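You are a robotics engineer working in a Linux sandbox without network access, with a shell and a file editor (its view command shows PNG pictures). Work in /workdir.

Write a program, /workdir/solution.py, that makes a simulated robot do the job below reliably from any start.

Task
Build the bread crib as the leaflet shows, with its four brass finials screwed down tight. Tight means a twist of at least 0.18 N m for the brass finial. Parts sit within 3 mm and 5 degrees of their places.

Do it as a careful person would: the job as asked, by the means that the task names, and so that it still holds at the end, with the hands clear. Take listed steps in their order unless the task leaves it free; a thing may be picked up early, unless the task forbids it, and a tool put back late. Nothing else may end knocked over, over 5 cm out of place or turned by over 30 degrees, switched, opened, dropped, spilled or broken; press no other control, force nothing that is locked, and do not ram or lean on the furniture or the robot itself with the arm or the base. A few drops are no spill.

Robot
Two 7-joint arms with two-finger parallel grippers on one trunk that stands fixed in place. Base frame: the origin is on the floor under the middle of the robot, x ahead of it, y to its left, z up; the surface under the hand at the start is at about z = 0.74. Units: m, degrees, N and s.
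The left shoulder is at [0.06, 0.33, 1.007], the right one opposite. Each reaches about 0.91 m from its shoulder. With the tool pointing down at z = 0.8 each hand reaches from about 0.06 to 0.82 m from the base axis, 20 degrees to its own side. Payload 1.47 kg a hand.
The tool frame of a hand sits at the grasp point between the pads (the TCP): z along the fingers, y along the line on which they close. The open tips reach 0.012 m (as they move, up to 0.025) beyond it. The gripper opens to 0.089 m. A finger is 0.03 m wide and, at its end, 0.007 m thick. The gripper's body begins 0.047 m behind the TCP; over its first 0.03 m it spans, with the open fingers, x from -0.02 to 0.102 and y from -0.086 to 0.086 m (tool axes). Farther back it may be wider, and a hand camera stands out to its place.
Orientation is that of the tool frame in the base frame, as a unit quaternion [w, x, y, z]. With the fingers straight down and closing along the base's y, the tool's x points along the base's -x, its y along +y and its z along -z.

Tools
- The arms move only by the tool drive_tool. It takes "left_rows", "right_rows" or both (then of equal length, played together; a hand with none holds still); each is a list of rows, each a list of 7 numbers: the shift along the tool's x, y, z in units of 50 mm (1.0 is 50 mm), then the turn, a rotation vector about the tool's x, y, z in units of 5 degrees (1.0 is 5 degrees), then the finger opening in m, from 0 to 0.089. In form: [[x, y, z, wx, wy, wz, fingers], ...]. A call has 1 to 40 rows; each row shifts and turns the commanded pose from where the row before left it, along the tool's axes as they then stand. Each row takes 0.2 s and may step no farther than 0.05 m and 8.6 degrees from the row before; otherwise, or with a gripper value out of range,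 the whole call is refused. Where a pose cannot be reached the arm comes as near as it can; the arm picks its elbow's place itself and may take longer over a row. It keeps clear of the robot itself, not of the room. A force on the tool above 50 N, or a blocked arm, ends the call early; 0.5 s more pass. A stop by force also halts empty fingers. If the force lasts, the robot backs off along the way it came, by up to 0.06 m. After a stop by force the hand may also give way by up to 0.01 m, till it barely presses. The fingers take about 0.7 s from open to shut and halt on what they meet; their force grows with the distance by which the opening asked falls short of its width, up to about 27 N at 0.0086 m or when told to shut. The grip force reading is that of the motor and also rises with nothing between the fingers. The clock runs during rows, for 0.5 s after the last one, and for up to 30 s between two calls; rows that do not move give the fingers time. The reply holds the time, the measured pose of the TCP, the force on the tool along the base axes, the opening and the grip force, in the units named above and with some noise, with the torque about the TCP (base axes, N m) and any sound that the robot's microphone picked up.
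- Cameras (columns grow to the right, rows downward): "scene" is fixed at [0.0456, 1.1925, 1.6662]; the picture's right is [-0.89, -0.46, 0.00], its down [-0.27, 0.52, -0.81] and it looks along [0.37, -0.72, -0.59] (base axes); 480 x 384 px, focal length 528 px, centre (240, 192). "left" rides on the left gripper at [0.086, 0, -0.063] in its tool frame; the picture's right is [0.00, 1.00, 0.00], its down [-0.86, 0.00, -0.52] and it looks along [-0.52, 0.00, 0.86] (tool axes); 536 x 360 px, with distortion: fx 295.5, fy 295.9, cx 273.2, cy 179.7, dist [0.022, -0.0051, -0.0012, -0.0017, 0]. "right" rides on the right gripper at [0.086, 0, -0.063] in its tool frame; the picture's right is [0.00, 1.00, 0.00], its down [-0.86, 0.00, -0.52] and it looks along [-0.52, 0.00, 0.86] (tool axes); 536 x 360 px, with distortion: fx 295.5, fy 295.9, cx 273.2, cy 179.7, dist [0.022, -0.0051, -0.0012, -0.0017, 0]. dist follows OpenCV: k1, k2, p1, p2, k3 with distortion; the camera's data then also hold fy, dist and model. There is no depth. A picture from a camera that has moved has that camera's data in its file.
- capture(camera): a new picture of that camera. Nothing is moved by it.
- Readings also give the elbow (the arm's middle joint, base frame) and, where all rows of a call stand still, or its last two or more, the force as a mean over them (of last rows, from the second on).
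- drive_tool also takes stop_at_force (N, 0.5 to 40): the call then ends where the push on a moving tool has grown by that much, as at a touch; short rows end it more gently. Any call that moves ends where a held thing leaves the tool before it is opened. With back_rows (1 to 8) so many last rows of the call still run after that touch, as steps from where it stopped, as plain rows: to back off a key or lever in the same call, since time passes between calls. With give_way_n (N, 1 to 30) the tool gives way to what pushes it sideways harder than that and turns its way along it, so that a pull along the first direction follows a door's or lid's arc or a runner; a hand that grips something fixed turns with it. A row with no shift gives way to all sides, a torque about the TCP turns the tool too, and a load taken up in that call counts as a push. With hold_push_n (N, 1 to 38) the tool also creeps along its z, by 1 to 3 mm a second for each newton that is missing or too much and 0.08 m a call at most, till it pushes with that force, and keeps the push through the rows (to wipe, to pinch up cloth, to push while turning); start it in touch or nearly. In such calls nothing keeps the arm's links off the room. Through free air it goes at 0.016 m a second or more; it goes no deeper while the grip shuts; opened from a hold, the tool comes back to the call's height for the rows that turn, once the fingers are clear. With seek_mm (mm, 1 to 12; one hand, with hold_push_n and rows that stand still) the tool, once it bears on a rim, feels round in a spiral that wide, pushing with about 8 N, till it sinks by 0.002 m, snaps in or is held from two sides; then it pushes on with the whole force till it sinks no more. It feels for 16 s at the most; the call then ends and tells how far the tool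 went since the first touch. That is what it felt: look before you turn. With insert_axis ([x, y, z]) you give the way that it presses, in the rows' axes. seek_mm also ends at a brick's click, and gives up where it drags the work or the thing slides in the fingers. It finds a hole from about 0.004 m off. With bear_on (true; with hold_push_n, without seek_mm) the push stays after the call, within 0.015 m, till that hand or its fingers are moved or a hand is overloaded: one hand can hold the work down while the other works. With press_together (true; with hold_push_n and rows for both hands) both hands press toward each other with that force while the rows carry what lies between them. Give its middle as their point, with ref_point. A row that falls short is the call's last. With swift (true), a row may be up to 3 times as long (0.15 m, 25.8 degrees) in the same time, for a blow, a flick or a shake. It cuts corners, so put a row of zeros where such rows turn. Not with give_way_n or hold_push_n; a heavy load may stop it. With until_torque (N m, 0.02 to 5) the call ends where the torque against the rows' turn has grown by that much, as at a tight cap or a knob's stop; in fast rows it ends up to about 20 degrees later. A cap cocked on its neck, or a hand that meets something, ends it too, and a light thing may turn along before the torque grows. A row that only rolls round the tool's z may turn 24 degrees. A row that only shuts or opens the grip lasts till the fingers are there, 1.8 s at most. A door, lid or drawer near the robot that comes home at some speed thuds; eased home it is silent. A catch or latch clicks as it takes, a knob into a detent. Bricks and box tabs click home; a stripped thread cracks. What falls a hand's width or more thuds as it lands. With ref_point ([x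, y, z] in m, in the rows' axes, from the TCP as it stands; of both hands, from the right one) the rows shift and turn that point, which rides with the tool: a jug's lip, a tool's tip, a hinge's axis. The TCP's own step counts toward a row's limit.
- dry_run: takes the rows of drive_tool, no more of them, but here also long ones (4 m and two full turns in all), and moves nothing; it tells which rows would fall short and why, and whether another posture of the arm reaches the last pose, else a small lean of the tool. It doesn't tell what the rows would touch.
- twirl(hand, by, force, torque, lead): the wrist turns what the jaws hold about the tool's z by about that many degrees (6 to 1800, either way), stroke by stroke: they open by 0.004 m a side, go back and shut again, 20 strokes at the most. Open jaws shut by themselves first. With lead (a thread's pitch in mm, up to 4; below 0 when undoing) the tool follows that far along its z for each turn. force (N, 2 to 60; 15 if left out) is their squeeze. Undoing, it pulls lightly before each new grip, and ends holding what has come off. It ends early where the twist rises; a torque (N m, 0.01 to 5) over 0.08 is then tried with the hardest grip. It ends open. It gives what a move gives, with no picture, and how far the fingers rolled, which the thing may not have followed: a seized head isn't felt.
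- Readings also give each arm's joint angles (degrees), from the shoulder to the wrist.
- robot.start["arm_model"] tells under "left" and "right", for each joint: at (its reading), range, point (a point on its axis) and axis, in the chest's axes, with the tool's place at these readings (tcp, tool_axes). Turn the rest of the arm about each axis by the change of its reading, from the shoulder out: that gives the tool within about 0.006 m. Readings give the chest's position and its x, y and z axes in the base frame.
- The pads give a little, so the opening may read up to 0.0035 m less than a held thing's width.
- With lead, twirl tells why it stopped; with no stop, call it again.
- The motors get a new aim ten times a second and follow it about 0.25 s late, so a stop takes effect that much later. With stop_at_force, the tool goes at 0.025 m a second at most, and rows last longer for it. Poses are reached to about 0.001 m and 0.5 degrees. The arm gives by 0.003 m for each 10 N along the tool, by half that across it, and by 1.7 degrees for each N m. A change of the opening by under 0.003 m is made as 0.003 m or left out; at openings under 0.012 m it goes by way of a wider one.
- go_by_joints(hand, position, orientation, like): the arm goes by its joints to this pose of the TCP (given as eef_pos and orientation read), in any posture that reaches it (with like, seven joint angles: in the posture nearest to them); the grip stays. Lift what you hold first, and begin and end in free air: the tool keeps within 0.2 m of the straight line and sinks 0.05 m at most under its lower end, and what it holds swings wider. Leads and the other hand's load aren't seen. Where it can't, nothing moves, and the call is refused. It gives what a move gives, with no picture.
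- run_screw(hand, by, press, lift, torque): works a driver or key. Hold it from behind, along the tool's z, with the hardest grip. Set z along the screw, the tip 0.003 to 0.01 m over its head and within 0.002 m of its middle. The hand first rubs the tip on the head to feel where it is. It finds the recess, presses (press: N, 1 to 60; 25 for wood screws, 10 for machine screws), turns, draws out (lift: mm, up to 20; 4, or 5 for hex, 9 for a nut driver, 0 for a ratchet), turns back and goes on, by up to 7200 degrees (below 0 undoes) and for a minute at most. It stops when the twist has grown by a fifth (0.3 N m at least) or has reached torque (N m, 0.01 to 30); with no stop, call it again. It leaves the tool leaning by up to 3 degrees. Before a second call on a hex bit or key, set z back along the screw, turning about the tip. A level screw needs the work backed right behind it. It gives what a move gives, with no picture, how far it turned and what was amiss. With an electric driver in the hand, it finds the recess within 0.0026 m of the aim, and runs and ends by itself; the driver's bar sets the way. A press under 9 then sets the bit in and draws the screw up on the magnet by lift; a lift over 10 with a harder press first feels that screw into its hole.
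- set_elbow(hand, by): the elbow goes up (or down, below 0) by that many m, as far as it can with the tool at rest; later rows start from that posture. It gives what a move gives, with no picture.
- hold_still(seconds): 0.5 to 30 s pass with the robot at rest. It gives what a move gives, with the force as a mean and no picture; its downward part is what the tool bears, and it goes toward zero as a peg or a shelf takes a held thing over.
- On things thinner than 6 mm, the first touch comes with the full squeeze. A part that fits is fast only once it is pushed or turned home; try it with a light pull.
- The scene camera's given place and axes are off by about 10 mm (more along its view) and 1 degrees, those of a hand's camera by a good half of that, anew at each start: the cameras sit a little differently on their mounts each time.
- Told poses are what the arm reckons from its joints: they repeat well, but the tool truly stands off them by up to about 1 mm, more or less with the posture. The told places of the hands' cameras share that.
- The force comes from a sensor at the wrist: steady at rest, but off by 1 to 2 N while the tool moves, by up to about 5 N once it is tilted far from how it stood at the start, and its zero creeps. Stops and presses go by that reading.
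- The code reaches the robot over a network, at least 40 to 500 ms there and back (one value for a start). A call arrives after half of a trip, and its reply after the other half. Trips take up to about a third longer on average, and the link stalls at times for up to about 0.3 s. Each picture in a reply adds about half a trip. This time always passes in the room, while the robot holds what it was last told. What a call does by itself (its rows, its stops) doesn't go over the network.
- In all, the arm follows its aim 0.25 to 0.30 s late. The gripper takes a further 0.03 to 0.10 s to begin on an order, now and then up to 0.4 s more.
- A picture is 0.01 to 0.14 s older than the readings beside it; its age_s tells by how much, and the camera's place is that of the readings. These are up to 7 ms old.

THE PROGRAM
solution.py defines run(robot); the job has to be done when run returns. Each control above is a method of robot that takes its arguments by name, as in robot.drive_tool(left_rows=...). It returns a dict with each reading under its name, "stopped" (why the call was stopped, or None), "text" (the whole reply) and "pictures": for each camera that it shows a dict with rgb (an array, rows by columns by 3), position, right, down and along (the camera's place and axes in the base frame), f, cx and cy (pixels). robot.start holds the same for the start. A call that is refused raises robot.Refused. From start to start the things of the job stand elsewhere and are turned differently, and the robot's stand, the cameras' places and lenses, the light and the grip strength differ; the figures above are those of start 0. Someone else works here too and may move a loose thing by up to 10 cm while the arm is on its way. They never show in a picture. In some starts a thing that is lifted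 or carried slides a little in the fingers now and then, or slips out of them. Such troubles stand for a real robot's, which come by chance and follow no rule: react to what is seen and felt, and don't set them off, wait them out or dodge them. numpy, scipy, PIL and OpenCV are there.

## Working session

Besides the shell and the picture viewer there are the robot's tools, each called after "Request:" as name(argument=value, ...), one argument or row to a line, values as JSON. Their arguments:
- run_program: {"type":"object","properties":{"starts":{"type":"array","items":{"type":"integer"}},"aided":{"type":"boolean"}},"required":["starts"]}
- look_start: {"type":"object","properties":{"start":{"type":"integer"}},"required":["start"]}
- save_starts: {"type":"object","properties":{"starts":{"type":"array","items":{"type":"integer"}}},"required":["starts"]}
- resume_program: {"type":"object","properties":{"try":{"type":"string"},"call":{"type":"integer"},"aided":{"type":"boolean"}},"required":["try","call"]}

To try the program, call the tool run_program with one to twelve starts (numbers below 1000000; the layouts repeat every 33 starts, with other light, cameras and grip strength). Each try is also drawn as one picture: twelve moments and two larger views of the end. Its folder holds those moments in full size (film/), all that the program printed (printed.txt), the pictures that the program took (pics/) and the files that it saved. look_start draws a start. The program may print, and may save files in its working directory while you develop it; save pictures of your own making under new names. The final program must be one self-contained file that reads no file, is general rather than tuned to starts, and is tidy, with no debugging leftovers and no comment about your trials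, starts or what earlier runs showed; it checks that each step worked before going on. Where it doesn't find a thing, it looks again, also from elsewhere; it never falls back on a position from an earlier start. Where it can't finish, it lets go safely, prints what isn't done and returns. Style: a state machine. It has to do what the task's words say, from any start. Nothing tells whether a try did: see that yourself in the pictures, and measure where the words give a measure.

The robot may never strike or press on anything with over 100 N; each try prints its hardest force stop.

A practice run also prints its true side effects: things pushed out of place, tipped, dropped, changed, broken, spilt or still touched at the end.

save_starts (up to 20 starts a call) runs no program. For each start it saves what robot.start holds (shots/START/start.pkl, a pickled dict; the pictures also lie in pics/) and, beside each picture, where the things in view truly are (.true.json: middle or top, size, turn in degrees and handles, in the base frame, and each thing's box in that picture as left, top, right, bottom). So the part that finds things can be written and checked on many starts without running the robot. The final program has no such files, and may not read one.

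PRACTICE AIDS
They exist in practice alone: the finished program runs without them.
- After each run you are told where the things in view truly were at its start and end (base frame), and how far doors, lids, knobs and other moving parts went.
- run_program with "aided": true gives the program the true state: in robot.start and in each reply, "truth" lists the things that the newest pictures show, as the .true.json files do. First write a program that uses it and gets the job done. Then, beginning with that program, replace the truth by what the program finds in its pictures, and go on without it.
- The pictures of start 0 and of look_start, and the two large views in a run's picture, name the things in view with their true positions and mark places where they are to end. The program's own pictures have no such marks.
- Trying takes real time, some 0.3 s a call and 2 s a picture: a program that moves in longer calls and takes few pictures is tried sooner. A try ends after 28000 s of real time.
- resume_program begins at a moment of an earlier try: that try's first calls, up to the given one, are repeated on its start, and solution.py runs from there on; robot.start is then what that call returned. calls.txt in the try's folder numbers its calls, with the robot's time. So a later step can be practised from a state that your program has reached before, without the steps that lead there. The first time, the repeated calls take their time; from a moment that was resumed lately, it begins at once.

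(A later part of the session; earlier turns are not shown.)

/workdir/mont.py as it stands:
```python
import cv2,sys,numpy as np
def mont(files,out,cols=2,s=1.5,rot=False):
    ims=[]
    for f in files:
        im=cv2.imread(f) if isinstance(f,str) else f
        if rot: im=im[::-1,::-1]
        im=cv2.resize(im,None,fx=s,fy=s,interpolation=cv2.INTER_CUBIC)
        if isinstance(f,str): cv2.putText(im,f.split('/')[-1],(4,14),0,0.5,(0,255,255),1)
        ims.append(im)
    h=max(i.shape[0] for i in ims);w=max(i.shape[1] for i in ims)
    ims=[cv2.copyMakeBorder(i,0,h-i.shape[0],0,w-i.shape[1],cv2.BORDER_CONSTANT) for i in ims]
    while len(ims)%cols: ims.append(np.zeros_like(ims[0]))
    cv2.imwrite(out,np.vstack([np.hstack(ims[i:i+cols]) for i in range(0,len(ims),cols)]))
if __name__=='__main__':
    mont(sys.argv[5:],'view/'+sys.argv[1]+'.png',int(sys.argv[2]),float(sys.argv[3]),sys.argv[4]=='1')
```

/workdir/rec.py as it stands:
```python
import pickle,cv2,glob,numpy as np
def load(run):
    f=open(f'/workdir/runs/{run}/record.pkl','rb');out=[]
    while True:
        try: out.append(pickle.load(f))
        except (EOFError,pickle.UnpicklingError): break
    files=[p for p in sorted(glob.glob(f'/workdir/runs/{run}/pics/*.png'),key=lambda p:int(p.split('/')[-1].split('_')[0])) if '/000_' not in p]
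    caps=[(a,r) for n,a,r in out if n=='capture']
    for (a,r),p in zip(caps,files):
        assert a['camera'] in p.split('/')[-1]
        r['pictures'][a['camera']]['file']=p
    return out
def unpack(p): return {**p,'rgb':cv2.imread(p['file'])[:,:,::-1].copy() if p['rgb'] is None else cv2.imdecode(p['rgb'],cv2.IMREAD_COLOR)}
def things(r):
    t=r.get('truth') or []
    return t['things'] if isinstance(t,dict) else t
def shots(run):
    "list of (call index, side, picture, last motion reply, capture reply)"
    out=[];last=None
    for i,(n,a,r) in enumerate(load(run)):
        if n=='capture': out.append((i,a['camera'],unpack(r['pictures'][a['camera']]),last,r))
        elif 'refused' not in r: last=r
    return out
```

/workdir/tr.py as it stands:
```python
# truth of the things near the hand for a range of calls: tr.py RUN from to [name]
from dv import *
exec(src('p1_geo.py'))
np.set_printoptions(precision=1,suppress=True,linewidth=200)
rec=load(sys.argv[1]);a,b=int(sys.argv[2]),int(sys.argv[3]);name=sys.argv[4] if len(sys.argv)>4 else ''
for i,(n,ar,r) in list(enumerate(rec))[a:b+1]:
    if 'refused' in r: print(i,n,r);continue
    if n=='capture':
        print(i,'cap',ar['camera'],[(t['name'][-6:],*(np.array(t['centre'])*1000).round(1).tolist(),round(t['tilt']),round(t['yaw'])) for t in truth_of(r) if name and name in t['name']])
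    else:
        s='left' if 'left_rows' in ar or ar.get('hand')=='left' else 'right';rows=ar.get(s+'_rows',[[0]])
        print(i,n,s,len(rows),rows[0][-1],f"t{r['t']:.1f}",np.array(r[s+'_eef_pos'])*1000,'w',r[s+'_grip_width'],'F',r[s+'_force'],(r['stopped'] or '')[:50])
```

```bash
cd /workdir; cat dv.py | head -40; grep -n -A200 -m1 "finial cost" runs/021_start12/log.txt | cut -c1-190 | head -150
```

```text
# development helpers: views from records
import sys,os
sys.path.insert(0,'/workdir')
from rec import load,unpack,things as truth_of,shots
from mont import mont
def src(*names):
    return '\n\n'.join(open(f'/workdir/src/{n}').read() for n in names)
class R: pass
def setup(G,run):
    "arms, views, truth things of a recorded run"
    np=G['np'];rec=load(run);r=R();r.start=rec[0][2]
    arms={s:G['Arm'](r,s) for s in('left','right')};views=[];T={}
    for n,a,rep in rec:
        for t in truth_of(rep): T.setdefault((t['name'],tuple(round(c,2) for c in t['centre'])),t)
        if n=='capture': views.append(G['View'](arms[a['camera']],unpack(rep['pictures'][a['camera']])))
        elif 'refused' not in rep:
            for arm in arms.values(): arm.reply=rep
    return arms,views,list(T.values())
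def truth_things(G,T):
    K={'crib base':'BASE','ash spindle':'SPINDLE','turned post':'POST','long rail':'LONG_RAIL','short rail':'SHORT_RAIL','brass finial':'FINIAL'}
    out=[]
    for t in T:
        if t['name'] not in K: continue
        c=list(t['centre'])
        if t['name']=='crib base': c[2]=0.752
        th=G['Thing'](G[K[t['name']]],G['shift'](*c)@G['turn'](z=t['yaw']))
        if not any(G['norm'](o.pose[:3,3]-th.pose[:3,3])<0.005 for o in out): out.append(th)
    return out
def draw(G,view,things,others=None,s=1.5,reach=3):
    import cv2,numpy as np
    im=cv2.resize(np.clip(view.rgb[:,:,::-1],0,255).astype(np.uint8),None,fx=s,fy=s,interpolation=cv2.INTER_CUBIC)
    for t in things:
        oth=[o for o in (others or things) if o is not t]
        px=view.outline(t,oth)[2];g=view.edges(t,oth,reach)[2]
        for p,x in zip(px,g):
            cv2.circle(im,tuple(int(v*16) for v in (p+0.5)*s-0.5),16,(0,255,0) if abs(x)<1.3 else (0,0,255),-1,cv2.LINE_AA,4)
    return im
272:[328 803]     -> right finial cost 0.5 open 0.045 [ 717. -308.  770.] [-1.8  0.  -0. ] None cpu 2
273-[331 816]     fit  finial 0.76 [-0.2  0.2 -0. ] [-0.  -0.  -0.3]
274-[332 824]     lower False h -1.5 e [ 0.6  0.2 -1.5] [-0.  -0.3  0.1] F [0.5, -0.4, 0.0] J [4, 4]
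275-[334 825]     fit held finial 0.11 [ 1.2 -0.1  0. ] [ 0.  0. -0.]
276-[334 825] carry right w 0.0256
277-[335 827]     drive_tool stopped in row 6 (right hand): the held thing left the tool; the commanded pose is now the measured one ['heard: thud'] {'heard': 'thud'}
278-[335 827] !! carry Setback('stopped in row 6 (right hand): the held thing left the tool; the commanded pose is now the measured one')
279-[335 827] recover right w 0.0000
280-[337 829] survey right w 0.0120
281-[362 871]     fit  base 0.85 [0.  0.4 0.1] [-0.  0. -0.]
282-[362 871]     fit  finial 0.82 [ 0.3 -0.  -0. ] [ 0.  -0.  -0.4]
283-[362 871]     fit  finial 0.83 [ 0.3 -0.1  0. ] [0.  0.  0.2]
284-[362 871]     fit  finial 0.76 [ 0.6 -0.2 -0. ] [ 0. -0. -0.]
285-[373 899]     fit  finial 0.85 [-0.  -0.2 -0.8] [-0.  -0.  -0.8]
286-[373 899]     identify finial 0.90 [ 719. -456.  758.] -> [ 718.8 -457.   758.1] lean 0 yaw -168
287-[373 899]      [('base', 482, -2, 0), ('leaflet', 904, -125, 0), ('rack', 590, 232, 0), ('finial', 705, -68, 0), ('finial', 555, -168, 0), ('finial', 616, -546, 0), ('finial', 719, -457,
288-[373 899]     -> right finial cost 0.5 open 0.045 [705. -68. 770.] [16.9  0.  -0. ] None cpu 2
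289-[375 907]     fit  finial 0.76 [-0.6 -0.3  0. ] [ 0. -0.  0.]
290-[376 916]     lower False h -0.7 e [ 0.2 -0.4 -0.7] [ 0.1  0.1 -0. ] F [0.3, -0.2, 0.1] J [12, -12]
291-[378 917]     fit held finial 0.37 [2.1 0.2 0. ] [ 0. -0. -0.]
292-[378 917] carry right w 0.0256
293-[380 925]     -> right finial cost 1.1 open 0.045 [399.  80. 894.] [140.9  -0.   -0. ] crib cpu 0
294-[381 925]     fit held finial 0.52 [-0.   0.   0.2] [0.  0.1 0. ]
295-[381 925]     fit  base 0.80 [ 0.2 -0.2  0.1] [-0. -0.  0.]
296-[382 927]     lower False h 21.4 e [-0.  -0.6  0.4] [-0.2 -0.1 -0.1] F [0.4, -0.1, -0.6] J [37, -132]
297-[383 927]     fit held finial 0.42 [-0.  -0.1 -0.2] [-0.  0. -0.]
298-[383 927]     fit  base 0.80 [-0.   0.   0.1] [-0. -0.  0.]
299-[384 931]     lower True h 6.3 e [0.1 0.2 0. ] [-0.2 -0.  -0.1] F [0.6, -0.3, 0.5] J [36, -132]
300-[384 931] screw right w 0.0256
301-[385 942]     stroke 36 [-1.4, 2.7, -3.0] [0.02, 0.11, 0.03] 0.8999 
302-[390 956]     stroke 36 [-2.4, 2.0, 0.3] [0.07, 0.03, 0.03] 0.8992 
303-[395 970]     stroke 36 [-2.4, 3.7, 0.0] [0.03, 0.03, 0.05] 0.8985 
304-[400 987]     stroke 36 [-0.4, 3.2, 0.2] [0.1, 0.05, 0.03] 0.8974 
305-[405 1001]     stroke 36 [-3.3, 3.8, 0.0] [0.11, 0.02, 0.04] 0.8968 
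306-[410 1016]     stroke 36 [-1.9, 3.1, 0.2] [0.1, 0.01, 0.03] 0.8957 
307-[415 1034]     stroke 36 [-3.7, 2.6, 0.5] [0.12, 0.32, 0.02] 0.8955 
308-[420 1047]     stroke 36 [-0.9, -0.4, 0.1] [0.1, 0.11, -0.06] 0.8943 stopped in row 19 
309-[423 1051] tighten right w 0.0340
310-[426 1062]     twirl None [] {'fingers rolled': 120.0, 'strokes': 2}
311-[426 1062] !! tighten Setback('the finial does not take the twist')
312-[426 1062] recover right w 0.0388
313-[427 1062] survey right w 0.0388
314-[453 1108]     fit  base 0.84 [-2.2  1.5  0. ] [-0.  0. -1.]
315-[453 1108]     fit  finial 0.87 [-0.1  0.4  0. ] [-0.  -0.   0.3]
316-[453 1108]     fit  finial 0.88 [-0.6 -0.1 -0. ] [ 0.  -0.   0.5]
317-[453 1108]     fit  finial 0.88 [ 0.6 -0.2 -0. ] [-0.  -0.   0.1]
318-[453 1108]      [('base', 480, -1, 0), ('leaflet', 904, -125, 0), ('rack', 590, 232, 0), ('finial', 555, -168, 0), ('finial', 615, -546, 0), ('finial', 719, -457, 0)]
319-[453 1108] regrip left w 0.0000
320-[455 1116]     fit  base 0.81 [-0.   0.  -0.1] [-0.  0. -0.]
321-[456 1120]     lower False h 1.9 e [-0.3  0.2 -0.1] [-0.   0.1  0.1] F [0.3, -0.4, 0.7] J [29, 143]
322-[456 1120] screw left w 0.0368
323-[458 1121]     stroke 36 [-0.1, -0.3, 0.6] [0.04, 0.06, -0.15] 0.8956 stopped in row 2 (
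324-[461 1124] tighten left w 0.0340
325-[464 1136]     twirl None [] {'fingers rolled': 120.0, 'strokes': 2}
326-[464 1136] !! tighten Setback('the finial does not take the twist')
327-[464 1136] recover left w 0.0388
328-[465 1137] survey left w 0.0388
329-[490 1182]     fit  base 0.84 [0.  0.1 0.1] [ 0.   0.  -0.1]
330-[490 1182]     fit  finial 0.90 [-0.1 -0.4  0. ] [-0.  -0.   0.1]
331-[490 1182]     fit  finial 0.84 [ 0.2 -0.   0. ] [0.  0.  0.1]
332-[490 1182]     fit  finial 0.86 [0.1 0.5 0. ] [0.  0.  0.1]
333-[490 1182]      [('base', 480, -1, 0), ('leaflet', 903, -125, 0), ('rack', 590, 229, 0), ('finial', 555, -169, 0), ('finial', 616, -546, 0), ('finial', 720, -457, 0)]
334-[490 1182] regrip right w 0.0388
335-[494 1195]     fit  base 0.83 [ 0.1  0.2 -0.1] [-0.  0. -0.]
336-[495 1199]     lower False h 1.8 e [-0.   0.1 -0.2] [-0.2 -0.2  0. ] F [0.3, -0.1, 0.6] J [50, 140]
337-[495 1199] screw left w 0.0360
338-[497 1200]     stroke 36 [0.1, -0.2, 0.3] [0.04, 0.02, -0.18] 0.8955 stopped in row 2 (
339-[500 1204] tighten left w 0.0340
340-[503 1218]     twirl the twist at the wrist rose to the torque asked for [] {'fingers rolled': 1.0, 'strokes': 2}
341-[503 1218]     -> right finial cost 0.5 open 0.045 [ 616. -546.  770.] [-8.1  0.  -0. ] None cpu 1
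342-[506 1229]     fit  finial 0.76 [-0.4  0.3  0. ] [-0.  -0.  -0.4]
343-[507 1237]     lower False h -0.1 e [ 0.2 -0.5 -0.1] [-0.  -0.1  0.2] F [0.6, -0.5, 0.0] J [-18, -2]
344-[509 1238]     fit held finial 0.34 [ 1.  -0.1  0. ] [ 0.  0. -0.]
345-[509 1238] carry right w 0.0256
346-[510 1246]     -> right finial cost 1.6 open 0.045 [559. -84. 894.] [134.   -0.1   0. ] crib cpu 0
347-[511 1246]     fit held finial 0.29 [-0.  -0.1  0.8] [-0.   0.1 -0. ]
348-[511 1246]     fit  base 0.76 [-0.6 -0.6 -0. ] [-0.   0.   0.2]
349-[512 1249]     lower False h 20.8 e [-0.6 -0.7 -0.2] [ 0.  -0.2 -0.4] F [0.5, -0.4, -0.4] J [18, -129]
350-[513 1249]     fit held finial 0.30 [-0.   0.1 -0.5] [0. 0. 0.]
351-[513 1249]     fit  base 0.73 [ 0.2  0.2 -0. ] [-0.   0.  -0.1]
352-[514 1252]     lower True h 6.4 e [-0.1 -0.8  0. ] [ 0.1 -0.2 -0.3] F [0.4, -1.0, -0.1] J [18, -129]
353-[514 1252] screw right w 0.0256
354-[515 1262]     stroke 36 [-0.3, -0.3, -2.9] [0.1, 0.08, -0.01] 0.899 
355-[520 1279]     stroke 36 [0.3, -0.3, 0.4] [0.1, 0.09, 0.02] 0.8986 
356-[525 1295]     stroke 36 [0.4, -0.6, 0.3] [0.14, 0.04, 0.01] 0.8978 
357-[530 1312]     stroke 36 [1.2, -0.1, -1.5] [0.14, 0.05, -0.03] 0.8963 
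358-[535 1329]     stroke 36 [0.8, -0.1, -2.0] [0.13, 0.02, 0.02] 0.8952 
359-[540 1348]     stroke 36 [-0.1, -0.6, 0.5] [0.15, 0.01, 0.0] 0.8954 
360-[545 1364]     stroke 36 [0.5, -0.3, 0.0] [0.1, 0.09, -0.01] 0.8944 
361-[550 1374]     stroke 36 [0.0, -0.2, -0.1] [0.09, 0.05, -0.07] 0.8939 stopped in row 20 
362-[553 1378] tighten right w 0.0340
363-[556 1398]     twirl None [] {'fingers rolled': 120.0, 'strokes': 3}
364-[556 1398] !! tighten Setback('the finial does not take the twist')
365-[556 1398] recover right w 0.0392
366-[557 1398] survey right w 0.0392
367-[584 1444]     fit  base 0.86 [ 0.5  0.3 -0.1] [-0.   0.  -0.2]
368-[584 1444]     fit  finial 0.84 [0.1 0.1 0. ] [-0.  0. -0.]
369-[584 1444]     fit  finial 0.89 [ 0.2 -0.3 -0. ] [-0.   0.   0.1]
370-[584 1444]      [('base', 481, -1, 0), ('leaflet', 904, -125, 0), ('rack', 590, 232, 0), ('finial', 555, -168, 0), ('finial', 720, -457, 0)]
371-[584 1444] regrip left w 0.0388
372-[587 1458]     fit  base 0.71 [-0.4 -0.1  0. ] [-0.   0.  -0.1]
373-[588 1462]     lower False h 1.7 e [ 0.1  0.6 -0.3] [-0.   0.4 -0.2] F [0.4, -0.4, 0.2] J [9, -142]
374-[588 1462] screw right w 0.0360
375-[590 1464]     stroke 36 [1.2, 0.0, 0.3] [0.1, 0.04, -0.14] 0.8957 stopped in row 2 (
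376-[593 1467] tighten right w 0.0340
377-[596 1479]     twirl None [] {'fingers rolled': 120.0, 'strokes': 2}
378-[596 1479] !! tighten Setback('the finial does not take the twist')
379-[596 1479] recover right w 0.0388
380-[597 1480] survey right w 0.0388
381-[624 1525]     fit  base 0.84 [ 0.6 -0.   0.1] [0.  0.  0.1]
382-[624 1525]     fit  finial 0.89 [-0.1  0.2  0. ] [-0.  -0.  -0.4]
383-[624 1525]     fit  finial 0.90 [-0.3 -0.3 -0. ] [-0.   0.   0.1]
384-[624 1525]      [('base', 481, -1, 0), ('leaflet', 904, -125, 0), ('rack', 591, 232, 0), ('finial', 555, -168, 0), ('finial', 719, -457, 0)]
385-[624 1525] regrip left w 0.0388
386-[627 1539]     fit  base 0.73 [-0.4  0.1  0. ] [-0.   0.  -0.1]
387-[628 1543]     lower False h 1.4 e [-0.1 -0.4 -0.6] [-0.   0.2 -0.2] F [0.3, -0.4, -0.3] J [8, -142]
388-[628 1543] screw right w 0.0360
389-[630 1545]     stroke 36 [0.7, 0.3, -0.2] [0.02, 0.06, -0.14] 0.8954 stopped in row 2 (
390-[633 1548] tighten right w 0.0340
391-[636 1563]     twirl the twist at the wrist rose to the torque asked for [] {'fingers rolled': 2.0, 'strokes': 2}
392-[636 1563]     -> right finial cost 0.5 open 0.045 [ 719. -457.  774.] [11.6  0.   0. ] None cpu 1
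393-[638 1568]     fit  finial 0.85 [-0.   0.1  0. ] [0.  0.  0.5]
394-[639 1576]     lower False h 1.1 e [0.  0.  1.1] [-0.1 -0.3 -0.1] F [0.2, 0.0, 0.0] J [-18, -20]
395-[641 1577]     fit held finial 0.26 [ 0.4 -0.   0. ] [-0.   0.1  0. ]
396-[641 1577] carry right w 0.0256
397-[642 1585]     -> right finial cost 1.4 open 0.045 [596.  13. 895.] [137.5  -0.1   0. ] crib cpu 0
398-[643 1585]     fit held finial 0.33 [-0.  -0.1  0.8] [-0.   0.1  0. ]
399-[643 1585]     fit  base 0.86 [0.2 0.  0.1] [-0.  -0.  -0.1]
400-[644 1587]     lower False h 20.1 e [-0.2 -0.2 -0.9] [-0.  -0.1  0.2] F [0.3, -0.2, -0.9] J [16, -132]
401-[645 1587]     fit held finial 0.29 [-0.  -0.2 -0.3] [-0.  0.  0.]
402-[645 1587]     fit  base 0.84 [-0.1  0.   0. ] [-0.  0.  0.]
403-[646 1590]     lower True h 15.8 e [ 0.3 -0.   0. ] [-0.  -0.1  0.2] F [0.3, -0.3, 0.2] J [14, -132]
404-[647 1607]     drive_tool None [] {}
405-[648 1608]     lower True h 12.9 e [-1.5 -0.1  0. ] [-0.6 -0.   1.1] F [0.2, -0.4, 0.3] J [15, -133]
406-[650 1609]     fit held finial 0.28 [ 0.7 -0.2  2.7] [-0.  0.  0.]
407-[650 1609]     fit  base 0.82 [ 0.3  2.9 -0. ] [-0.   0.   0.1]
408-[651 1611]     lower False h 20.4 e [-2.5 -0.5 -0.6] [-0.8  0.7  1. ] F [0.4, 0.0, -1.0] J [15, -132]
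409-[652 1611]     fit held finial 0.28 [-0.3  0.  -0. ] [-0.  0. -0.]
410-[652 1611]     fit  base 0.83 [ 0.   0.2 -0. ] [-0.   0.  -0.1]
411-[653 1613]     lower True h 15.6 e [-2.  -0.6  0. ] [-0.8  0.7  1.1] F [0.3, 0.0, 0.4] J [15, -132]
412-[654 1630]     drive_tool None [] {}
413-[655 1632]     lower True h 12.0 e [ 1.4 -0.5  0. ] [ 0.  -0.1  0.5] F [0.5, -0.6, -0.2] J [17, -132]
414-[657 1634]     fit held finial 0.10 [1.2 0.2 2.5] [ 0.  -0.2  0. ]
415-[657 1634]     fit  base 0.81 [-1.2 -0.   0. ] [-0.  0.  0.]
416-[658 1635]     lower False h 21.1 e [ 1.4 -0.3  0.1] [ 0.  -0.3  0.5] F [0.3, 0.1, -0.9] J [17, -132]
417-[659 1635]     fit held finial 0.13 [-0.5  0.1  0.4] [0.  0.2 0. ]
418-[659 1635]     fit  base 0.82 [ 0. -0.  0.] [-0.  0.  0.]
419-[660 1638]     lower True h 15.0 e [ 2.6 -0.5  0. ] [ 0.1 -0.2  0.5] F [0.7, 0.0, 0.2] J [17, -132]
420-[661 1645]     drive_tool None [] {}
421-[662 1647]     lower True h 14.4 e [0.3 0.5 0. ] [-0.1 -0.3 -0.1] F [0.3, 0.0, 0.2] J [17, -130]
```

```bash
cd /workdir; python tr.py 021_start12 328 376 finial | grep cap | tail -12 | cut -c1-250; python tr.py 021_start12 636 646 finial | cut -c1-250;  sed -n 422,520p runs/021_start12/log.txt | cut -c1-170
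```

```text
352 cap left []
354 cap left []
356 cap left []
358 cap left []
360 cap left []
362 cap left []
365 cap right []
367 cap right []
369 cap right []
371 cap right []
373 cap right []
375 cap right []
636 twirl right 1 0 t1562.6 [560.2 -84.8 895. ] w 0.0388 F [0.2, -0.1, -0.2] the twist at the wrist rose to the torque asked fo
637 drive_tool right 19 0.04478612153434526 t1568.0 [ 721.7 -456.9  934.3] w 0.0448 F [0.4, 0.1, -0.1] 
638 cap right []
639 drive_tool right 37 0.04478612153434526 t1576.1 [ 719.4 -457.2  775.2] w 0.0448 F [0.2, 0.0, 0.0] 
640 drive_tool right 1 0.0 t1577.1 [ 718.8 -457.9  775.4] w 0.0256 F [0.6, 0.2, -0.4] 
641 cap right []
642 drive_tool right 34 0.0 t1584.6 [595.8  13.7 940.4] w 0.0256 F [0.2, -0.1, -0.9] 
643 cap right []
644 drive_tool right 8 0.0 t1586.9 [596.   12.8 914.4] w 0.0256 F [0.3, -0.2, -0.9] 
645 cap right []
646 drive_tool right 21 0.0 t1589.6 [596.4  13.2 910.4] w 0.0256 F [0.3, -0.3, 0.2] stopped in row 10 (right hand): the force on the t
[663 1648] !! insert Setback('the finial does not go in')
[663 1648] recover right w 0.0256
[664 1649] carry right w 0.0256
[665 1655]     -> right finial cost -0.2 open 0.045 [ 661. -140.  765.] [12.4 -0.1 -0.3] SPARE cpu 0
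[666 1664]     lower True h 4.4 e [ 0.5 -0.4  0. ] [ 0.  -0.1 -0.3] F [0.6, 0.3, -0.3] J [-7, -16]
[666 1664] release right w 0.0256
[668 1667] survey right w 0.0452
[694 1710]     fit  base 0.85 [ 1.9 -6.5  0.1] [0.  0.  0.2]
[694 1710]     fit  finial 0.91 [-0.  -0.2  0. ] [-0.  -0.  -0.2]
[705 1738]     fit  finial 0.88 [-0.2 -0.2 -0.3] [-0.  -0.  -0.2]
[705 1738]     identify finial 0.93 [ 662. -141.  758.] -> [ 662.6 -139.7  757.5] lean 0 yaw -158
[705 1738]      [('base', 481, -1, 0), ('leaflet', 903, -125, 0), ('rack', 590, 230, 0), ('finial', 555, -168, 0), ('finial', 663, -140, 0)]
[705 1738]     -> right finial cost 0.5 open 0.045 [ 663. -140.  774.] [12.8  0.   0. ] None cpu 2
[707 1747]     fit  finial 0.85 [0.2 0.  0. ] [-0.   0.   0.4]
[708 1755]     lower False h -1.3 e [ 0.1  0.2 -1.3] [-0.3  0.2 -0.1] F [0.4, 0.0, 0.0] J [4, -11]
[710 1756]     fit held finial 0.26 [0. 0. 0.] [-0.   0.1 -0. ]
[710 1756] carry right w 0.0256
[712 1764]     -> right finial cost 3.2 open 0.045 [365. -14. 893.] [144.1  -0.1  -0. ] crib cpu 0
[713 1764]     fit held finial 0.24 [-0.  -0.   0.5] [-0.  0. -0.]
[713 1764]     fit  base 0.87 [ 0.  -0.1 -0. ] [-0.  -0.  -0.1]
[714 1766]     lower False h 21.6 e [0.  0.3 0.6] [ 0.1 -0.1  0. ] F [0.2, 0.0, -0.6] J [31, -145]
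[715 1766]     fit held finial 0.20 [ 0.  -0.2 -0.6] [-0.  -0.1 -0. ]
[715 1766]     fit  base 0.85 [ 0.2 -0.2 -0. ] [-0. -0.  0.]
[716 1769]     lower True h 14.1 e [ 0.5 -0.2  0. ] [ 0.1 -0.1 -0.1] F [0.4, -0.1, -0.1] J [31, -145]
[717 1786]     drive_tool None [] {}
[718 1788]     lower True h 12.3 e [-0.4  0.2  0. ] [-0.  -0.3  1.1] F [0.3, 0.1, -0.4] J [30, -146]
[720 1788]     fit held finial 0.16 [0.8 0.1 1. ] [ 0.  -0.2  0. ]
[720 1788]     fit  base 0.84 [-1.1  3.7 -0. ] [-0. -0. -0.]
[721 1790]     lower False h 20.5 e [ 0.1 -0.1 -0.5] [ 0.  -0.5  1.2] F [0.1, 0.3, -1.0] J [30, -146]
[722 1790]     fit held finial 0.13 [-0.3 -0.1  0.3] [-0.  0. -0.]
[722 1790]     fit  base 0.85 [-0.1 -0.1 -0. ] [-0. -0. -0.]
[723 1793]     lower True h 13.7 e [-0.1  0.6  0. ] [ 0.  -0.4  1.2] F [0.3, 0.0, -0.2] J [30, -146]
[724 1810]     drive_tool None [] {}
[725 1811]     lower True h 12.2 e [-1.3 -0.4  0. ] [-0.2 -0.1  1.2] F [0.5, -0.2, -0.4] J [30, -146]
[727 1812]     fit held finial 0.19 [ 0.5 -0.   0.6] [-0.  -0.3  0. ]
[727 1812]     fit  base 0.85 [ 0.1  3.  -0. ] [-0. -0.  0.]
[728 1814]     lower False h 21.7 e [-2.2 -0.9  0.7] [-0.5  0.2  1. ] F [0.3, -0.3, -1.3] J [30, -146]
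[729 1814]     fit held finial 0.16 [-0.2  0.2  0.4] [0.  0.1 0. ]
[729 1814]     fit  base 0.85 [-0.  -0.1 -0. ] [-0. -0. -0.]
[730 1817]     lower True h 13.5 e [-2.4 -0.8  0. ] [-0.5  0.3  1. ] F [0.3, -0.3, -0.3] J [30, -146]
[731 1834]     drive_tool None [] {}
[732 1835]     lower True h 11.9 e [0.4 0.1 0. ] [ 0.1  0.1 -1. ] F [-0.1, -0.2, -0.1] J [30, -143]
[733 1836] !! insert Setback('the finial does not go in')
[733 1836] recover right w 0.0256
[734 1837] carry right w 0.0256
[735 1844]     -> right finial cost -0.2 open 0.045 [ 661. -139.  767.] [12.4  0.1  0.4] SPARE cpu 0
[736 1853]     lower True h 0.8 e [1.4 0.7 0. ] [ 0.1 -0.3 -0.5] F [0.4, -0.2, 0.2] J [4, -10]
[736 1853] release right w 0.0256
[738 1856] survey right w 0.0448
[763 1899]     fit  base 0.86 [ 4.3 -2.5  0. ] [-0.  0.  0.]
[763 1899]     fit  finial 0.79 [ 0.1 -0.1  0. ] [-0.   0.   0.3]
[774 1927]     fit  finial 0.84 [-0.1 -0.3 -0.4] [-0. -0. -1.]
[774 1927]     identify finial 0.91 [ 662. -138.  758.] -> [ 662.3 -139.   758.4] lean 7 yaw -152
[774 1927]      [('base', 481, -1, 0), ('leaflet', 903, -125, 0), ('rack', 590, 231, 0), ('finial', 555, -169, 0), ('finial', 662, -139, 7)]
[774 1927]     -> right finial cost 1.0 open 0.045 [ 661. -140.  774.] [12.   1.3  7. ] None cpu 2
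[776 1935]     fit  finial 0.78 [0.7 0.3 0. ] [-0.   0.   0.2]
[777 1943]     lower False h 1.1 e [ 1.7 -0.   1.1] [-0.1  0.1 -0.1] F [0.5, 0.0, -0.6] J [4, -11]
[779 1944]     fit held finial 0.38 [0.8 0.1 0. ] [ 0.   0.1 -0. ]
[779 1944] carry right w 0.0256
[781 1952]     -> right finial cost 3.0 open 0.045 [595.  13. 895.] [147.4  -0.1   0. ] crib cpu 0
[782 1952]     fit held finial 0.22 [-0.   0.   0.1] [-0.  0. -0.]
[782 1952]     fit  base 0.81 [-0.1  0.3 -0. ] [-0.   0.  -0.1]
[783 1954]     lower False h 21.4 e [ 0.7 -0.3  0.4] [ 0.1 -0.1  0.2] F [0.3, -0.3, -1.2] J [22, -140]
[784 1954]     fit held finial 0.29 [-0.  -0.   0.4] [-0.   0.1 -0. ]
[784 1954]     fit  base 0.78 [0.1 0.  0. ] [-0.   0.  -0.1]
[785 1957]     lower True h 15.8 e [ 0.6 -0.4  0. ] [ 0.1 -0.   0.2] F [0.6, -0.4, -0.3] J [22, -140]
[786 1974]     drive_tool None [] {}
[787 1976]     lower True h 12.2 e [0.  0.4 0. ] [ 0.1 -0.1 -0.9] F [0.3, 0.3, -1.1] J [22, -139]
[789 1977]     fit held finial 0.13 [ 0.6  0.1 -0.3] [ 0.  -0.1  0. ]
[789 1977]     fit  base 0.80 [0.5 2.4 0. ] [-0.  0.  0.]
[790 1978]     lower False h 20.8 e [ 0.3 -0.1 -0.2] [ 0.1 -0.2 -0.9] F [0.5, -0.1, -1.4] J [22, -139]
[791 1978]     fit held finial 0.13 [-0.  -0.1 -0.4] [ 0.  -0.3 -0. ]
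[791 1978]     fit  base 0.76 [-0.2 -0.   0. ] [-0.  0.  0.]
[792 1982]     lower True h 11.2 e [0.4 0.6 0. ] [ 0.3  0.1 -0.9] F [0.6, 0.1, 0.0] J [22, -139]
[793 1999]     drive_tool None [] {}
[794 2001]     lower True h 8.2 e [ 1.1 -0.1  0. ] [-0.  -0.3  0.3] F [0.8, 0.2, -1.0] J [23, -139]
[794 2001] screw right w 0.0256
[795 2008]     stroke 36 [0.5, -0.1, -1.1] [0.02, 0.1, 0.01] 0.9035 
[799 2014] !! screw Setback('the finial is not on its rod')
[799 2014] recover right w 0.0000
[801 2016] survey right w 0.0120
[826 2062]     fit  base 0.85 [-3.5 -2.1  0. ] [0.  0.  0.1]
[826 2062]     fit  finial 0.86 [ 0.1  0.2 -0. ] [-0.  -0.   0.3]
[836 2087]     fit  finial 0.70 [-0.2  0.1  0.4] [ 0.  -0.   1.7]
[836 2087]     identify finial 0.75 [623.  57. 758.] -> [621.5  56.6 754.8] lean 0 yaw -148
[836 2087]      [('base', 481, -1, 0), ('leaflet', 904, -125, 0), ('rack', 590, 232, 0), ('finial', 555, -168, 0), ('finial', 622, 57, 0)]
[836 2087]     -> right finial cost 1.7 open 0.045 [ 556. -171.  770.] [-98.    9.9   1.4] None cpu 9
[840 2110]     fit  finial 0.91 [-0.5 -0.7 -0. ] [-0.   0.   0.1]
[841 2118]     lower False h -0.7 e [-0.3 -1.2 -0.7] [ 0.1 -0.  -0.1] F [0.7, -0.2, 0.1] J [20, 92]
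[843 2119]     fit held finial 0.45 [-0.3  0.1 -0. ] [ 0. -0.  0.]
[843 2119] carry right w 0.0256
[845 2127]     -> right finial cost 3.9 open 0.045 [442. 202. 769.] [ -4.3   0.8 -10. ] SPARE cpu 0
[846 2127]     fit held finial 0.46 [-0.   0.2  1. ] [0. 0. 0.]
[847 2135]     lower False h 9.2 e [-1.7 -2.1 -0.8] [0.2 0.1 0.1] F [0.7, -0.7, -0.7] J [34, 16]
[848 2135]     fit held finial 0.43 [-0.   0.1 -0. ] [0. 0. 0.]
[849 2138]     lower True h 1.4 e [-1.5 -1.8  0. ] [0.2 0.  0.1] F [0.5, -0.6, 0.5] J [34, 16]
[849 2138] release right w 0.0256
[853 2142]     fit  finial 0.82 [-3.9 -0.9  0. ] [ 0.  -0.   0.6]
[853 2142]     -> left finial cost 0.5 open 0.045 [436. 199. 770.] [-10.2   0.    0. ] None cpu 2
```

```bash
cd /workdir; ls runs/021_start12/pics | sed -n '1,3p;150,153p'; cat mont.py; cat rec.py; grep -n "capture" runs/021_start12/calls.txt | sed -n '1,3p'; grep -n "capture" runs/021_start12/calls.txt | wc -l; ls runs/021_start12/pics | wc -l
```

```text
000_left.json
000_left.png
000_right.json
207_right.png
210_left.json
210_left.png
214_left.json
import cv2,sys,numpy as np
def mont(files,out,cols=2,s=1.5,rot=False):
    ims=[]
    for f in files:
        im=cv2.imread(f) if isinstance(f,str) else f
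        if rot: im=im[::-1,::-1]
        im=cv2.resize(im,None,fx=s,fy=s,interpolation=cv2.INTER_CUBIC)
        if isinstance(f,str): cv2.putText(im,f.split('/')[-1],(4,14),0,0.5,(0,255,255),1)
        ims.append(im)
    h=max(i.shape[0] for i in ims);w=max(i.shape[1] for i in ims)
    ims=[cv2.copyMakeBorder(i,0,h-i.shape[0],0,w-i.shape[1],cv2.BORDER_CONSTANT) for i in ims]
    while len(ims)%cols: ims.append(np.zeros_like(ims[0]))
    cv2.imwrite(out,np.vstack([np.hstack(ims[i:i+cols]) for i in range(0,len(ims),cols)]))
if __name__=='__main__':
    mont(sys.argv[5:],'view/'+sys.argv[1]+'.png',int(sys.argv[2]),float(sys.argv[3]),sys.argv[4]=='1')
import pickle,cv2,glob,numpy as np
def load(run):
    f=open(f'/workdir/runs/{run}/record.pkl','rb');out=[]
    while True:
        try: out.append(pickle.load(f))
        except (EOFError,pickle.UnpicklingError): break
    files=[p for p in sorted(glob.glob(f'/workdir/runs/{run}/pics/*.png'),key=lambda p:int(p.split('/')[-1].split('_')[0])) if '/000_' not in p]
    caps=[(a,r) for n,a,r in out if n=='capture']
    for (a,r),p in zip(caps,files):
        assert a['camera'] in p.split('/')[-1]
        r['pictures'][a['camera']]['file']=p
    return out
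def unpack(p): return {**p,'rgb':cv2.imread(p['file'])[:,:,::-1].copy() if p['rgb'] is None else cv2.imdecode(p['rgb'],cv2.IMREAD_COLOR)}
def things(r):
    t=r.get('truth') or []
    return t['things'] if isinstance(t,dict) else t
def shots(run):
    "list of (call index, side, picture, last motion reply, capture reply)"
    out=[];last=None
    for i,(n,a,r) in enumerate(load(run)):
        if n=='capture': out.append((i,a['camera'],unpack(r['pictures'][a['camera']]),last,r))
        elif 'refused' not in r: last=r
    return out
2:2 6.6 s capture
4:4 9.5 s capture
6:6 12.7 s capture
295
596
```

```bash
cd /workdir; python - <<'E'
from dv import *
import cv2
rec=load('021_start12')
ims=[]
for i in (365,369,373,375,638,641,645,707):
    n,a,r=rec[i]; assert n=='capture',(i,n)
    im=cv2.imread(r['pictures'][a['camera']]['file'])
    ims.append(im[60:360,118:418])
mont(ims,'view/a.png',4,1.6)
print(rec[375][2].keys())
E
```

```text
dict_keys(['stopped', 'text', 'taken', 'truth', 'pictures'])
```

View /workdir/view/a.png

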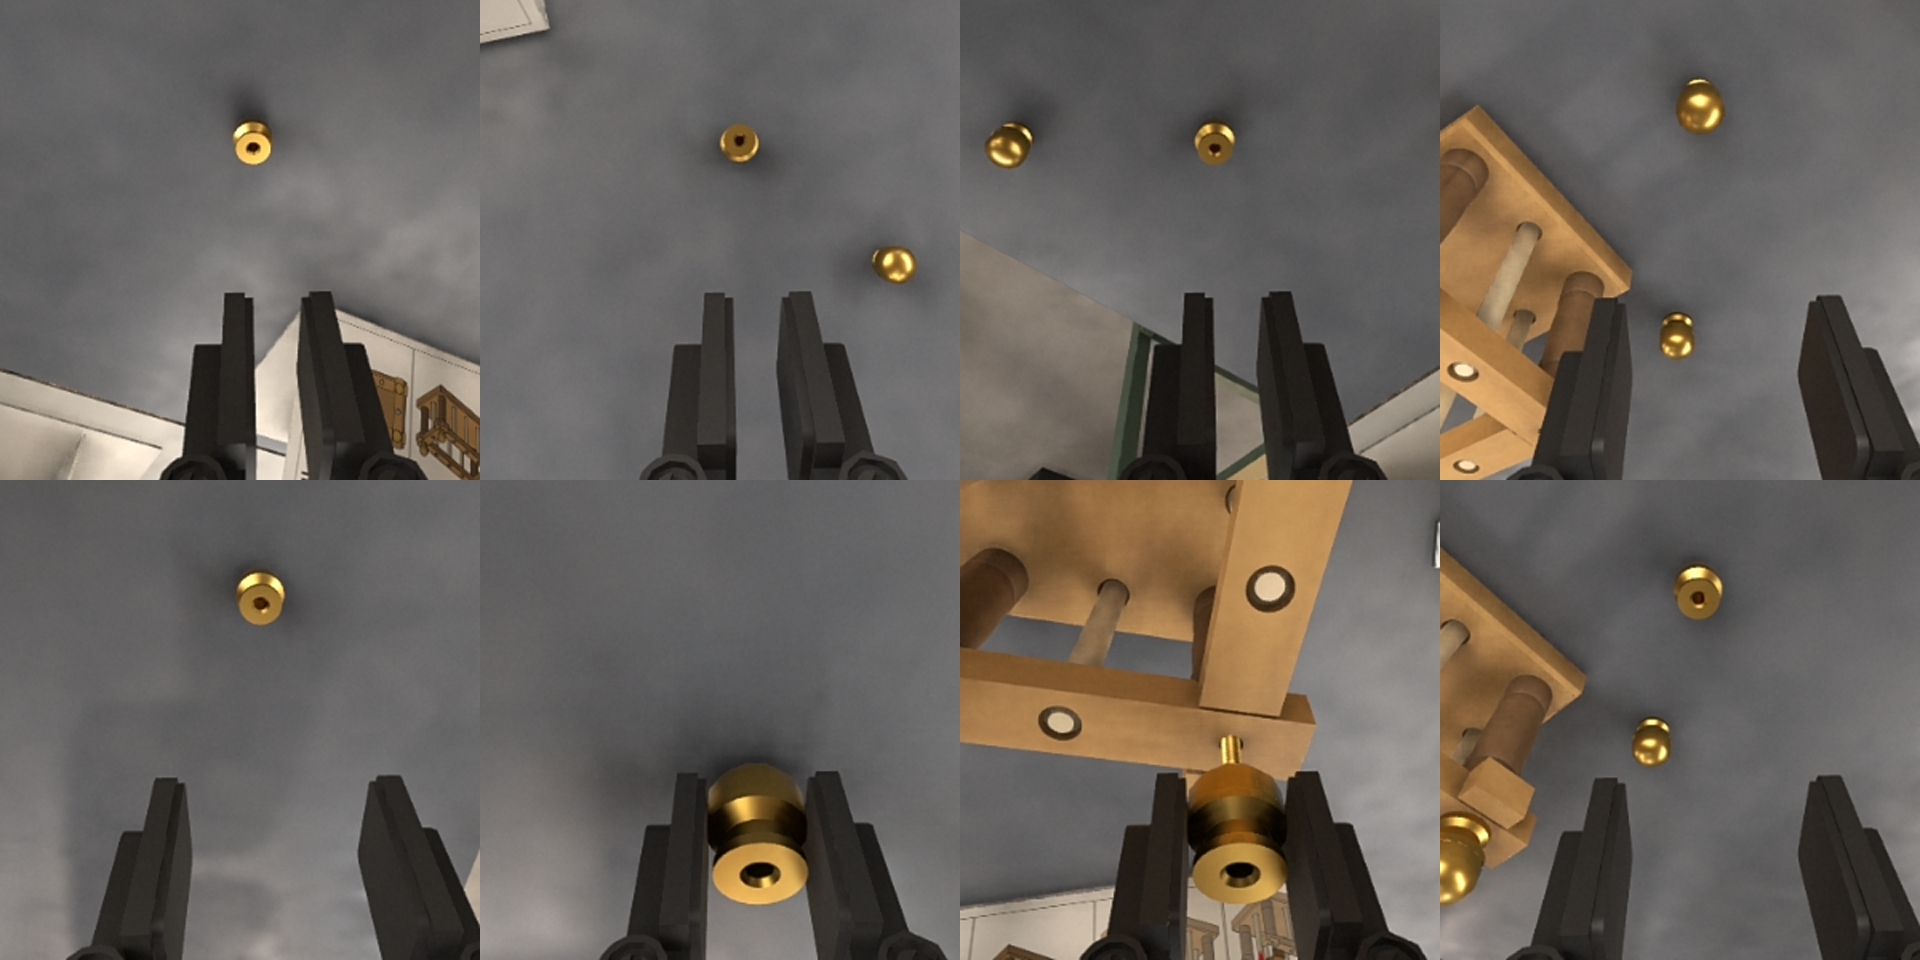

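```bash
cd /workdir; python - <<'E'
from dv import *
for run in ('021_start12','021_start16','021_start17'):
    rec=load(run);print(run)
    for i,(n,a,r) in enumerate(rec):
        if n=='twirl':
            s=a['hand']
            print(i,s,' | '.join(f"{rec[j][2][s+'_torque'][2]:+.2f} g{rec[j][2][s+'_grasp_force']} w{rec[j][2][s+'_grip_width']}" for j in range(i-6,i+1)), r['stopped'] and 'OK', r.get('fingers rolled'), r.get('strokes'),f"{r['t']-rec[i-1][2]['t']:.0f}s", rec[i-1][2][s+'_eef_pos'][2])
rec=load('021_start12');print(rec[426][2]['text']);print(rec[375][2]['truth'])
E
cat runs/021_start12/printed.txt | tail -30
```

```text
021_start12
426 right -0.06 g23.7 w0.0256 | +0.01 g0.2 w0.034 | +0.00 g0.0 w0.034 | +0.00 g0.1 w0.034 | +0.03 g23.9 w0.0256 | +0.14 g24.1 w0.0256 | +0.00 g0.1 w0.0388 None 120.0 2 9s 0.8929
464 left -0.15 g23.4 w0.0256 | +0.00 g0.1 w0.034 | +0.00 g0.0 w0.034 | +0.00 g0.1 w0.034 | -0.02 g24.2 w0.0256 | -0.01 g24.0 w0.0256 | +0.00 g0.0 w0.0388 None 120.0 2 9s 0.8955
503 left -0.18 g23.6 w0.0256 | +0.01 g0.0 w0.034 | +0.00 g0.1 w0.034 | +0.01 g0.1 w0.034 | +0.02 g23.4 w0.0256 | +0.05 g23.8 w0.0256 | +0.01 g0.1 w0.0388 OK 1.0 2 13s 0.8953
556 right -0.07 g23.7 w0.0256 | +0.01 g0.1 w0.034 | +0.00 g0.0 w0.034 | +0.00 g0.0 w0.034 | +0.00 g23.8 w0.0256 | +0.08 g24.1 w0.0256 | +0.01 g0.1 w0.0392 None 120.0 3 17s 0.8935
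596 right -0.14 g23.7 w0.0256 | +0.01 g0.2 w0.034 | +0.01 g0.1 w0.034 | +0.01 g0.0 w0.034 | +0.00 g24.2 w0.0256 | +0.06 g24.1 w0.0256 | +0.01 g0.0 w0.0388 None 120.0 2 9s 0.8956
636 right -0.14 g24.4 w0.0256 | +0.01 g0.0 w0.034 | +0.02 g0.1 w0.034 | +0.02 g0.2 w0.034 | +0.05 g23.8 w0.026 | +0.11 g24.2 w0.0256 | +0.02 g0.0 w0.0388 OK 2.0 2 12s 0.8951
906 left -0.08 g23.5 w0.0256 | +0.00 g0.0 w0.034 | +0.01 g0.1 w0.034 | +0.00 g0.1 w0.034 | +0.02 g24.0 w0.0256 | +0.07 g23.6 w0.0256 | +0.00 g0.0 w0.0392 OK 1.0 2 13s 0.8938
971 left -0.07 g24.2 w0.0256 | +0.00 g0.1 w0.034 | +0.00 g0.1 w0.034 | +0.00 g0.1 w0.034 | -0.05 g23.8 w0.0256 | +0.22 g23.6 w0.0256 | +0.01 g0.1 w0.0392 OK 1.0 2 12s 0.8941
021_start16
478 left -0.05 g28.2 w0.0256 | +0.00 g0.0 w0.0336 | +0.00 g0.0 w0.0336 | +0.00 g0.0 w0.0336 | +0.04 g28.0 w0.0256 | +0.24 g28.5 w0.0256 | +0.00 g0.1 w0.0388 OK 1.0 2 13s 0.8931
533 right -0.09 g28.1 w0.0256 | -0.01 g0.1 w0.034 | -0.01 g0.0 w0.034 | +0.00 g0.0 w0.034 | +0.01 g28.4 w0.0256 | +0.18 g27.7 w0.0256 | +0.00 g0.0 w0.0388 OK 1.0 2 13s 0.8937
600 left -0.13 g28.0 w0.0256 | +0.01 g0.1 w0.0336 | +0.01 g0.1 w0.0336 | +0.01 g0.0 w0.0336 | +0.01 g28.0 w0.0256 | +0.07 g27.5 w0.0256 | +0.00 g0.1 w0.0388 OK 1.0 2 13s 0.8942
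666 right -0.08 g27.5 w0.0256 | +0.01 g0.1 w0.034 | +0.00 g0.2 w0.034 | +0.01 g0.1 w0.034 | +0.03 g27.9 w0.0256 | +0.10 g27.2 w0.0256 | +0.01 g0.1 w0.0388 None 120.0 3 18s 0.8939
705 right -0.15 g27.6 w0.026 | +0.00 g0.1 w0.034 | +0.01 g0.0 w0.034 | +0.01 g0.0 w0.034 | +0.05 g28.2 w0.0256 | +0.16 g27.7 w0.026 | +0.03 g0.1 w0.0392 None 120.0 2 9s 0.8965
745 right -0.12 g27.6 w0.0256 | +0.02 g0.1 w0.034 | +0.02 g0.1 w0.034 | +0.02 g0.0 w0.034 | +0.10 g27.9 w0.0256 | +0.15 g28.1 w0.026 | +0.02 g0.0 w0.0388 OK 1.0 2 14s 0.8955
021_start17
494 left -0.01 g27.6 w0.0256 | +0.00 g0.2 w0.0335 | +0.00 g0.1 w0.0335 | +0.00 g0.1 w0.0335 | -0.01 g27.9 w0.0256 | +0.03 g27.6 w0.0256 | +0.00 g0.1 w0.0396 OK 47.0 2 16s 0.8943
547 right -0.07 g27.4 w0.0256 | +0.00 g0.3 w0.0335 | -0.01 g0.1 w0.0335 | +0.00 g0.0 w0.0335 | -0.01 g27.3 w0.0256 | +0.13 g28.2 w0.0256 | -0.01 g0.1 w0.0388 None 120.0 3 17s 0.8938
586 right -0.10 g27.4 w0.0256 | -0.01 g0.0 w0.034 | -0.01 g0.1 w0.034 | -0.01 g0.1 w0.034 | +0.05 g27.5 w0.0256 | +0.14 g28.3 w0.026 | -0.01 g0.0 w0.0388 None 120.0 2 8s 0.8959
626 right -0.14 g28.2 w0.0256 | +0.00 g0.0 w0.034 | +0.00 g0.0 w0.034 | +0.00 g0.1 w0.034 | +0.04 g27.4 w0.0256 | +0.18 g27.9 w0.026 | +0.00 g0.0 w0.0388 None 120.0 2 9s 0.8953
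665 right -0.14 g27.9 w0.0256 | -0.01 g0.0 w0.034 | -0.01 g0.0 w0.034 | -0.01 g0.1 w0.034 | +0.03 g28.1 w0.0256 | +0.11 g27.6 w0.026 | -0.01 g0.1 w0.0388 OK 1.0 2 13s 0.8961
717 right -0.06 g28.1 w0.0256 | -0.01 g0.1 w0.034 | -0.01 g0.1 w0.034 | -0.02 g0.1 w0.034 | +0.03 g27.8 w0.0256 | +0.11 g28.3 w0.0256 | -0.02 g0.1 w0.0388 OK 1.0 2 13s 0.8941
787 right -0.02 g28.0 w0.0256 | -0.02 g0.1 w0.034 | -0.02 g0.0 w0.034 | -0.01 g0.0 w0.034 | -0.04 g27.6 w0.0256 | +0.16 g28.2 w0.026 | -0.03 g0.1 w0.04 None 120.0 2 9s 0.8964
827 right -0.14 g27.8 w0.026 | -0.01 g0.0 w0.034 | -0.01 g0.0 w0.034 | -0.01 g0.1 w0.034 | -0.07 g27.7 w0.0256 | +0.11 g27.7 w0.026 | -0.01 g0.1 w0.0388 OK 74.0 2 18s 0.8965
t: 1061.6
left_eef_pos: [0.2919, 0.606, 1.0803]
left_orientation: [-0.002, 0.907, 0.421, 0.001]
left_force: [0.4, -0.2, 0.4]
left_mean force: [0.22, -0.13, 0.6]
left_torque: [0.05, 0.06, 0.0]
left_grip_width: 0.0
left_grasp_force: 18.9
left_joint angles: [-12.3, -27.2, -29.0, 120.5, -13.0, 83.7, 12.6]
left_elbow: [-0.037, 0.3349, 1.2889]
right_eef_pos: [0.3968, 0.0842, 0.8934]
right_orientation: [-0.002, 0.985, -0.171, 0.0]
right_force: [0.5, -0.5, 0.1]
right_mean force: [0.57, -0.21, 0.09]
right_torque: [0.09, 0.1, 0.0]
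right_grip_width: 0.0388
right_grasp_force: 0.1
right_joint angles: [39.1, 16.6, 12.8, 108.9, -4.4, 54.9, 73.6]
right_elbow: [0.156, -0.237, 1.273]
chest position: [-0.0001, 0.0001, 1.0072]
chest axes: [[1.0, 0.0, 0.0], [0.0, 1.0, 0.0], [0.0, 0.0, 1.0]]
fingers rolled: 120.0
strokes: 2
[{'name': 'crib base', 'centre': [0.482, -0.002, 0.807], 'size': [0.25, 0.146, 0.135], 'yaw': -19.0, 'tilt': 0, 'foot_top_z': [0.74, 0.875]}, {'name': 'ash spindle', 'centre': [0.548, 0.031, 0.804], 'size': [0.012, 0.012, 0.118], 'yaw': -78.0, 'tilt': 0, 'foot_top_z': [0.745, 0.863]}, {'name': 'ash spindle', 'centre': [0.514, -0.068, 0.804], 'size': [0.012, 0.012, 0.118], 'yaw': -138.0, 'tilt': 0, 'foot_top_z': [0.745, 0.863]}, {'name': 'ash spindle', 'centre': [0.498, 0.047, 0.804], 'size': [0.012, 0.012, 0.118], 'yaw': -78.0, 'tilt': 0, 'foot_top_z': [0.745, 0.863]}, {'name': 'ash spindle', 'centre': [0.416, -0.035, 0.804], 'size': [0.012, 0.012, 0.118], 'yaw': 122.0, 'tilt': 0, 'foot_top_z': [0.745, 0.863]}, {'name': 'ash spindle', 'centre': [0.383, 0.031, 0.804], 'size': [0.012, 0.012, 0.118], 'yaw': 132.0, 'tilt': 0, 'foot_top_z': [0.745, 0.863]}, {'name': 'ash spindle', 'centre': [0.465, -0.051, 0.804], 'size': [0.012, 0.012, 0.118], 'yaw': -140.0, 'tilt': 0, 'foot_top_z': [0.745, 0.863]}, {'name': 'ash spindle', 'centre': [0.449, 0.064, 0.804], 'size': [0.012, 0.012, 0.118], 'yaw': -59.0, 'tilt': 0, 'foot_top_z': [0.745, 0.863]}, {'name': 'ash spindle', 'centre': [0.58, -0.035, 0.804], 'size': [0.012, 0.012, 0.118], 'yaw': -156.0, 'tilt': 0, 'foot_top_z': [0.745, 0.863]}, {'name': 'turned post', 'centre': [0.4, 0.08, 0.806], 'size': [0.026, 0.026, 0.084], 'yaw': 37.0, 'tilt': 0, 'foot_top_z': [0.764, 0.848]}, {'name': 'turned post', 'centre': [0.597, 0.014, 0.806], 'size': [0.026, 0.026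, 0.084], 'yaw': -49.0, 'tilt': 0, 'foot_top_z': [0.764, 0.848]}, {'name': 'turned post', 'centre': [0.563, -0.085, 0.806], 'size': [0.026, 0.026, 0.084], 'yaw': 20.0, 'tilt': 0, 'foot_top_z': [0.764, 0.848]}, {'name': 'turned post', 'centre': [0.366, -0.018, 0.806], 'size': [0.026, 0.026, 0.084], 'yaw': -46.0, 'tilt': 0, 'foot_top_z': [0.764, 0.848]}, {'name': 'long rail', 'centre': [0.499, 0.047, 0.856], 'size': [0.256, 0.024, 0.016], 'yaw': 161.0, 'tilt': 0, 'foot_top_z': [0.848, 0.864]}, {'name': 'short rail', 'centre': [0.58, -0.035, 0.856], 'size': [0.152, 0.024, 0.016], 'yaw': 71.0, 'tilt': 0, 'foot_top_z': [0.848, 0.864]}, {'name': 'long rail', 'centre': [0.466, -0.051, 0.856], 'size': [0.256, 0.024, 0.016], 'yaw': -19.0, 'tilt': 0, 'foot_top_z': [0.848, 0.864]}]
grasp: the fingers did not close on the long rail
carry: stopped in row 6 (right hand): the held thing left the tool; the commanded pose is now the measured one
tighten: the finial does not take the twist
tighten: the finial does not take the twist
tighten: the finial does not take the twist
tighten: the finial does not take the twist
insert: the finial does not go in
insert: the finial does not go in
screw: the finial is not on its rod
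The crib is built and its finials are tight.
real 5571 cpu 116 sim 2556.6
```

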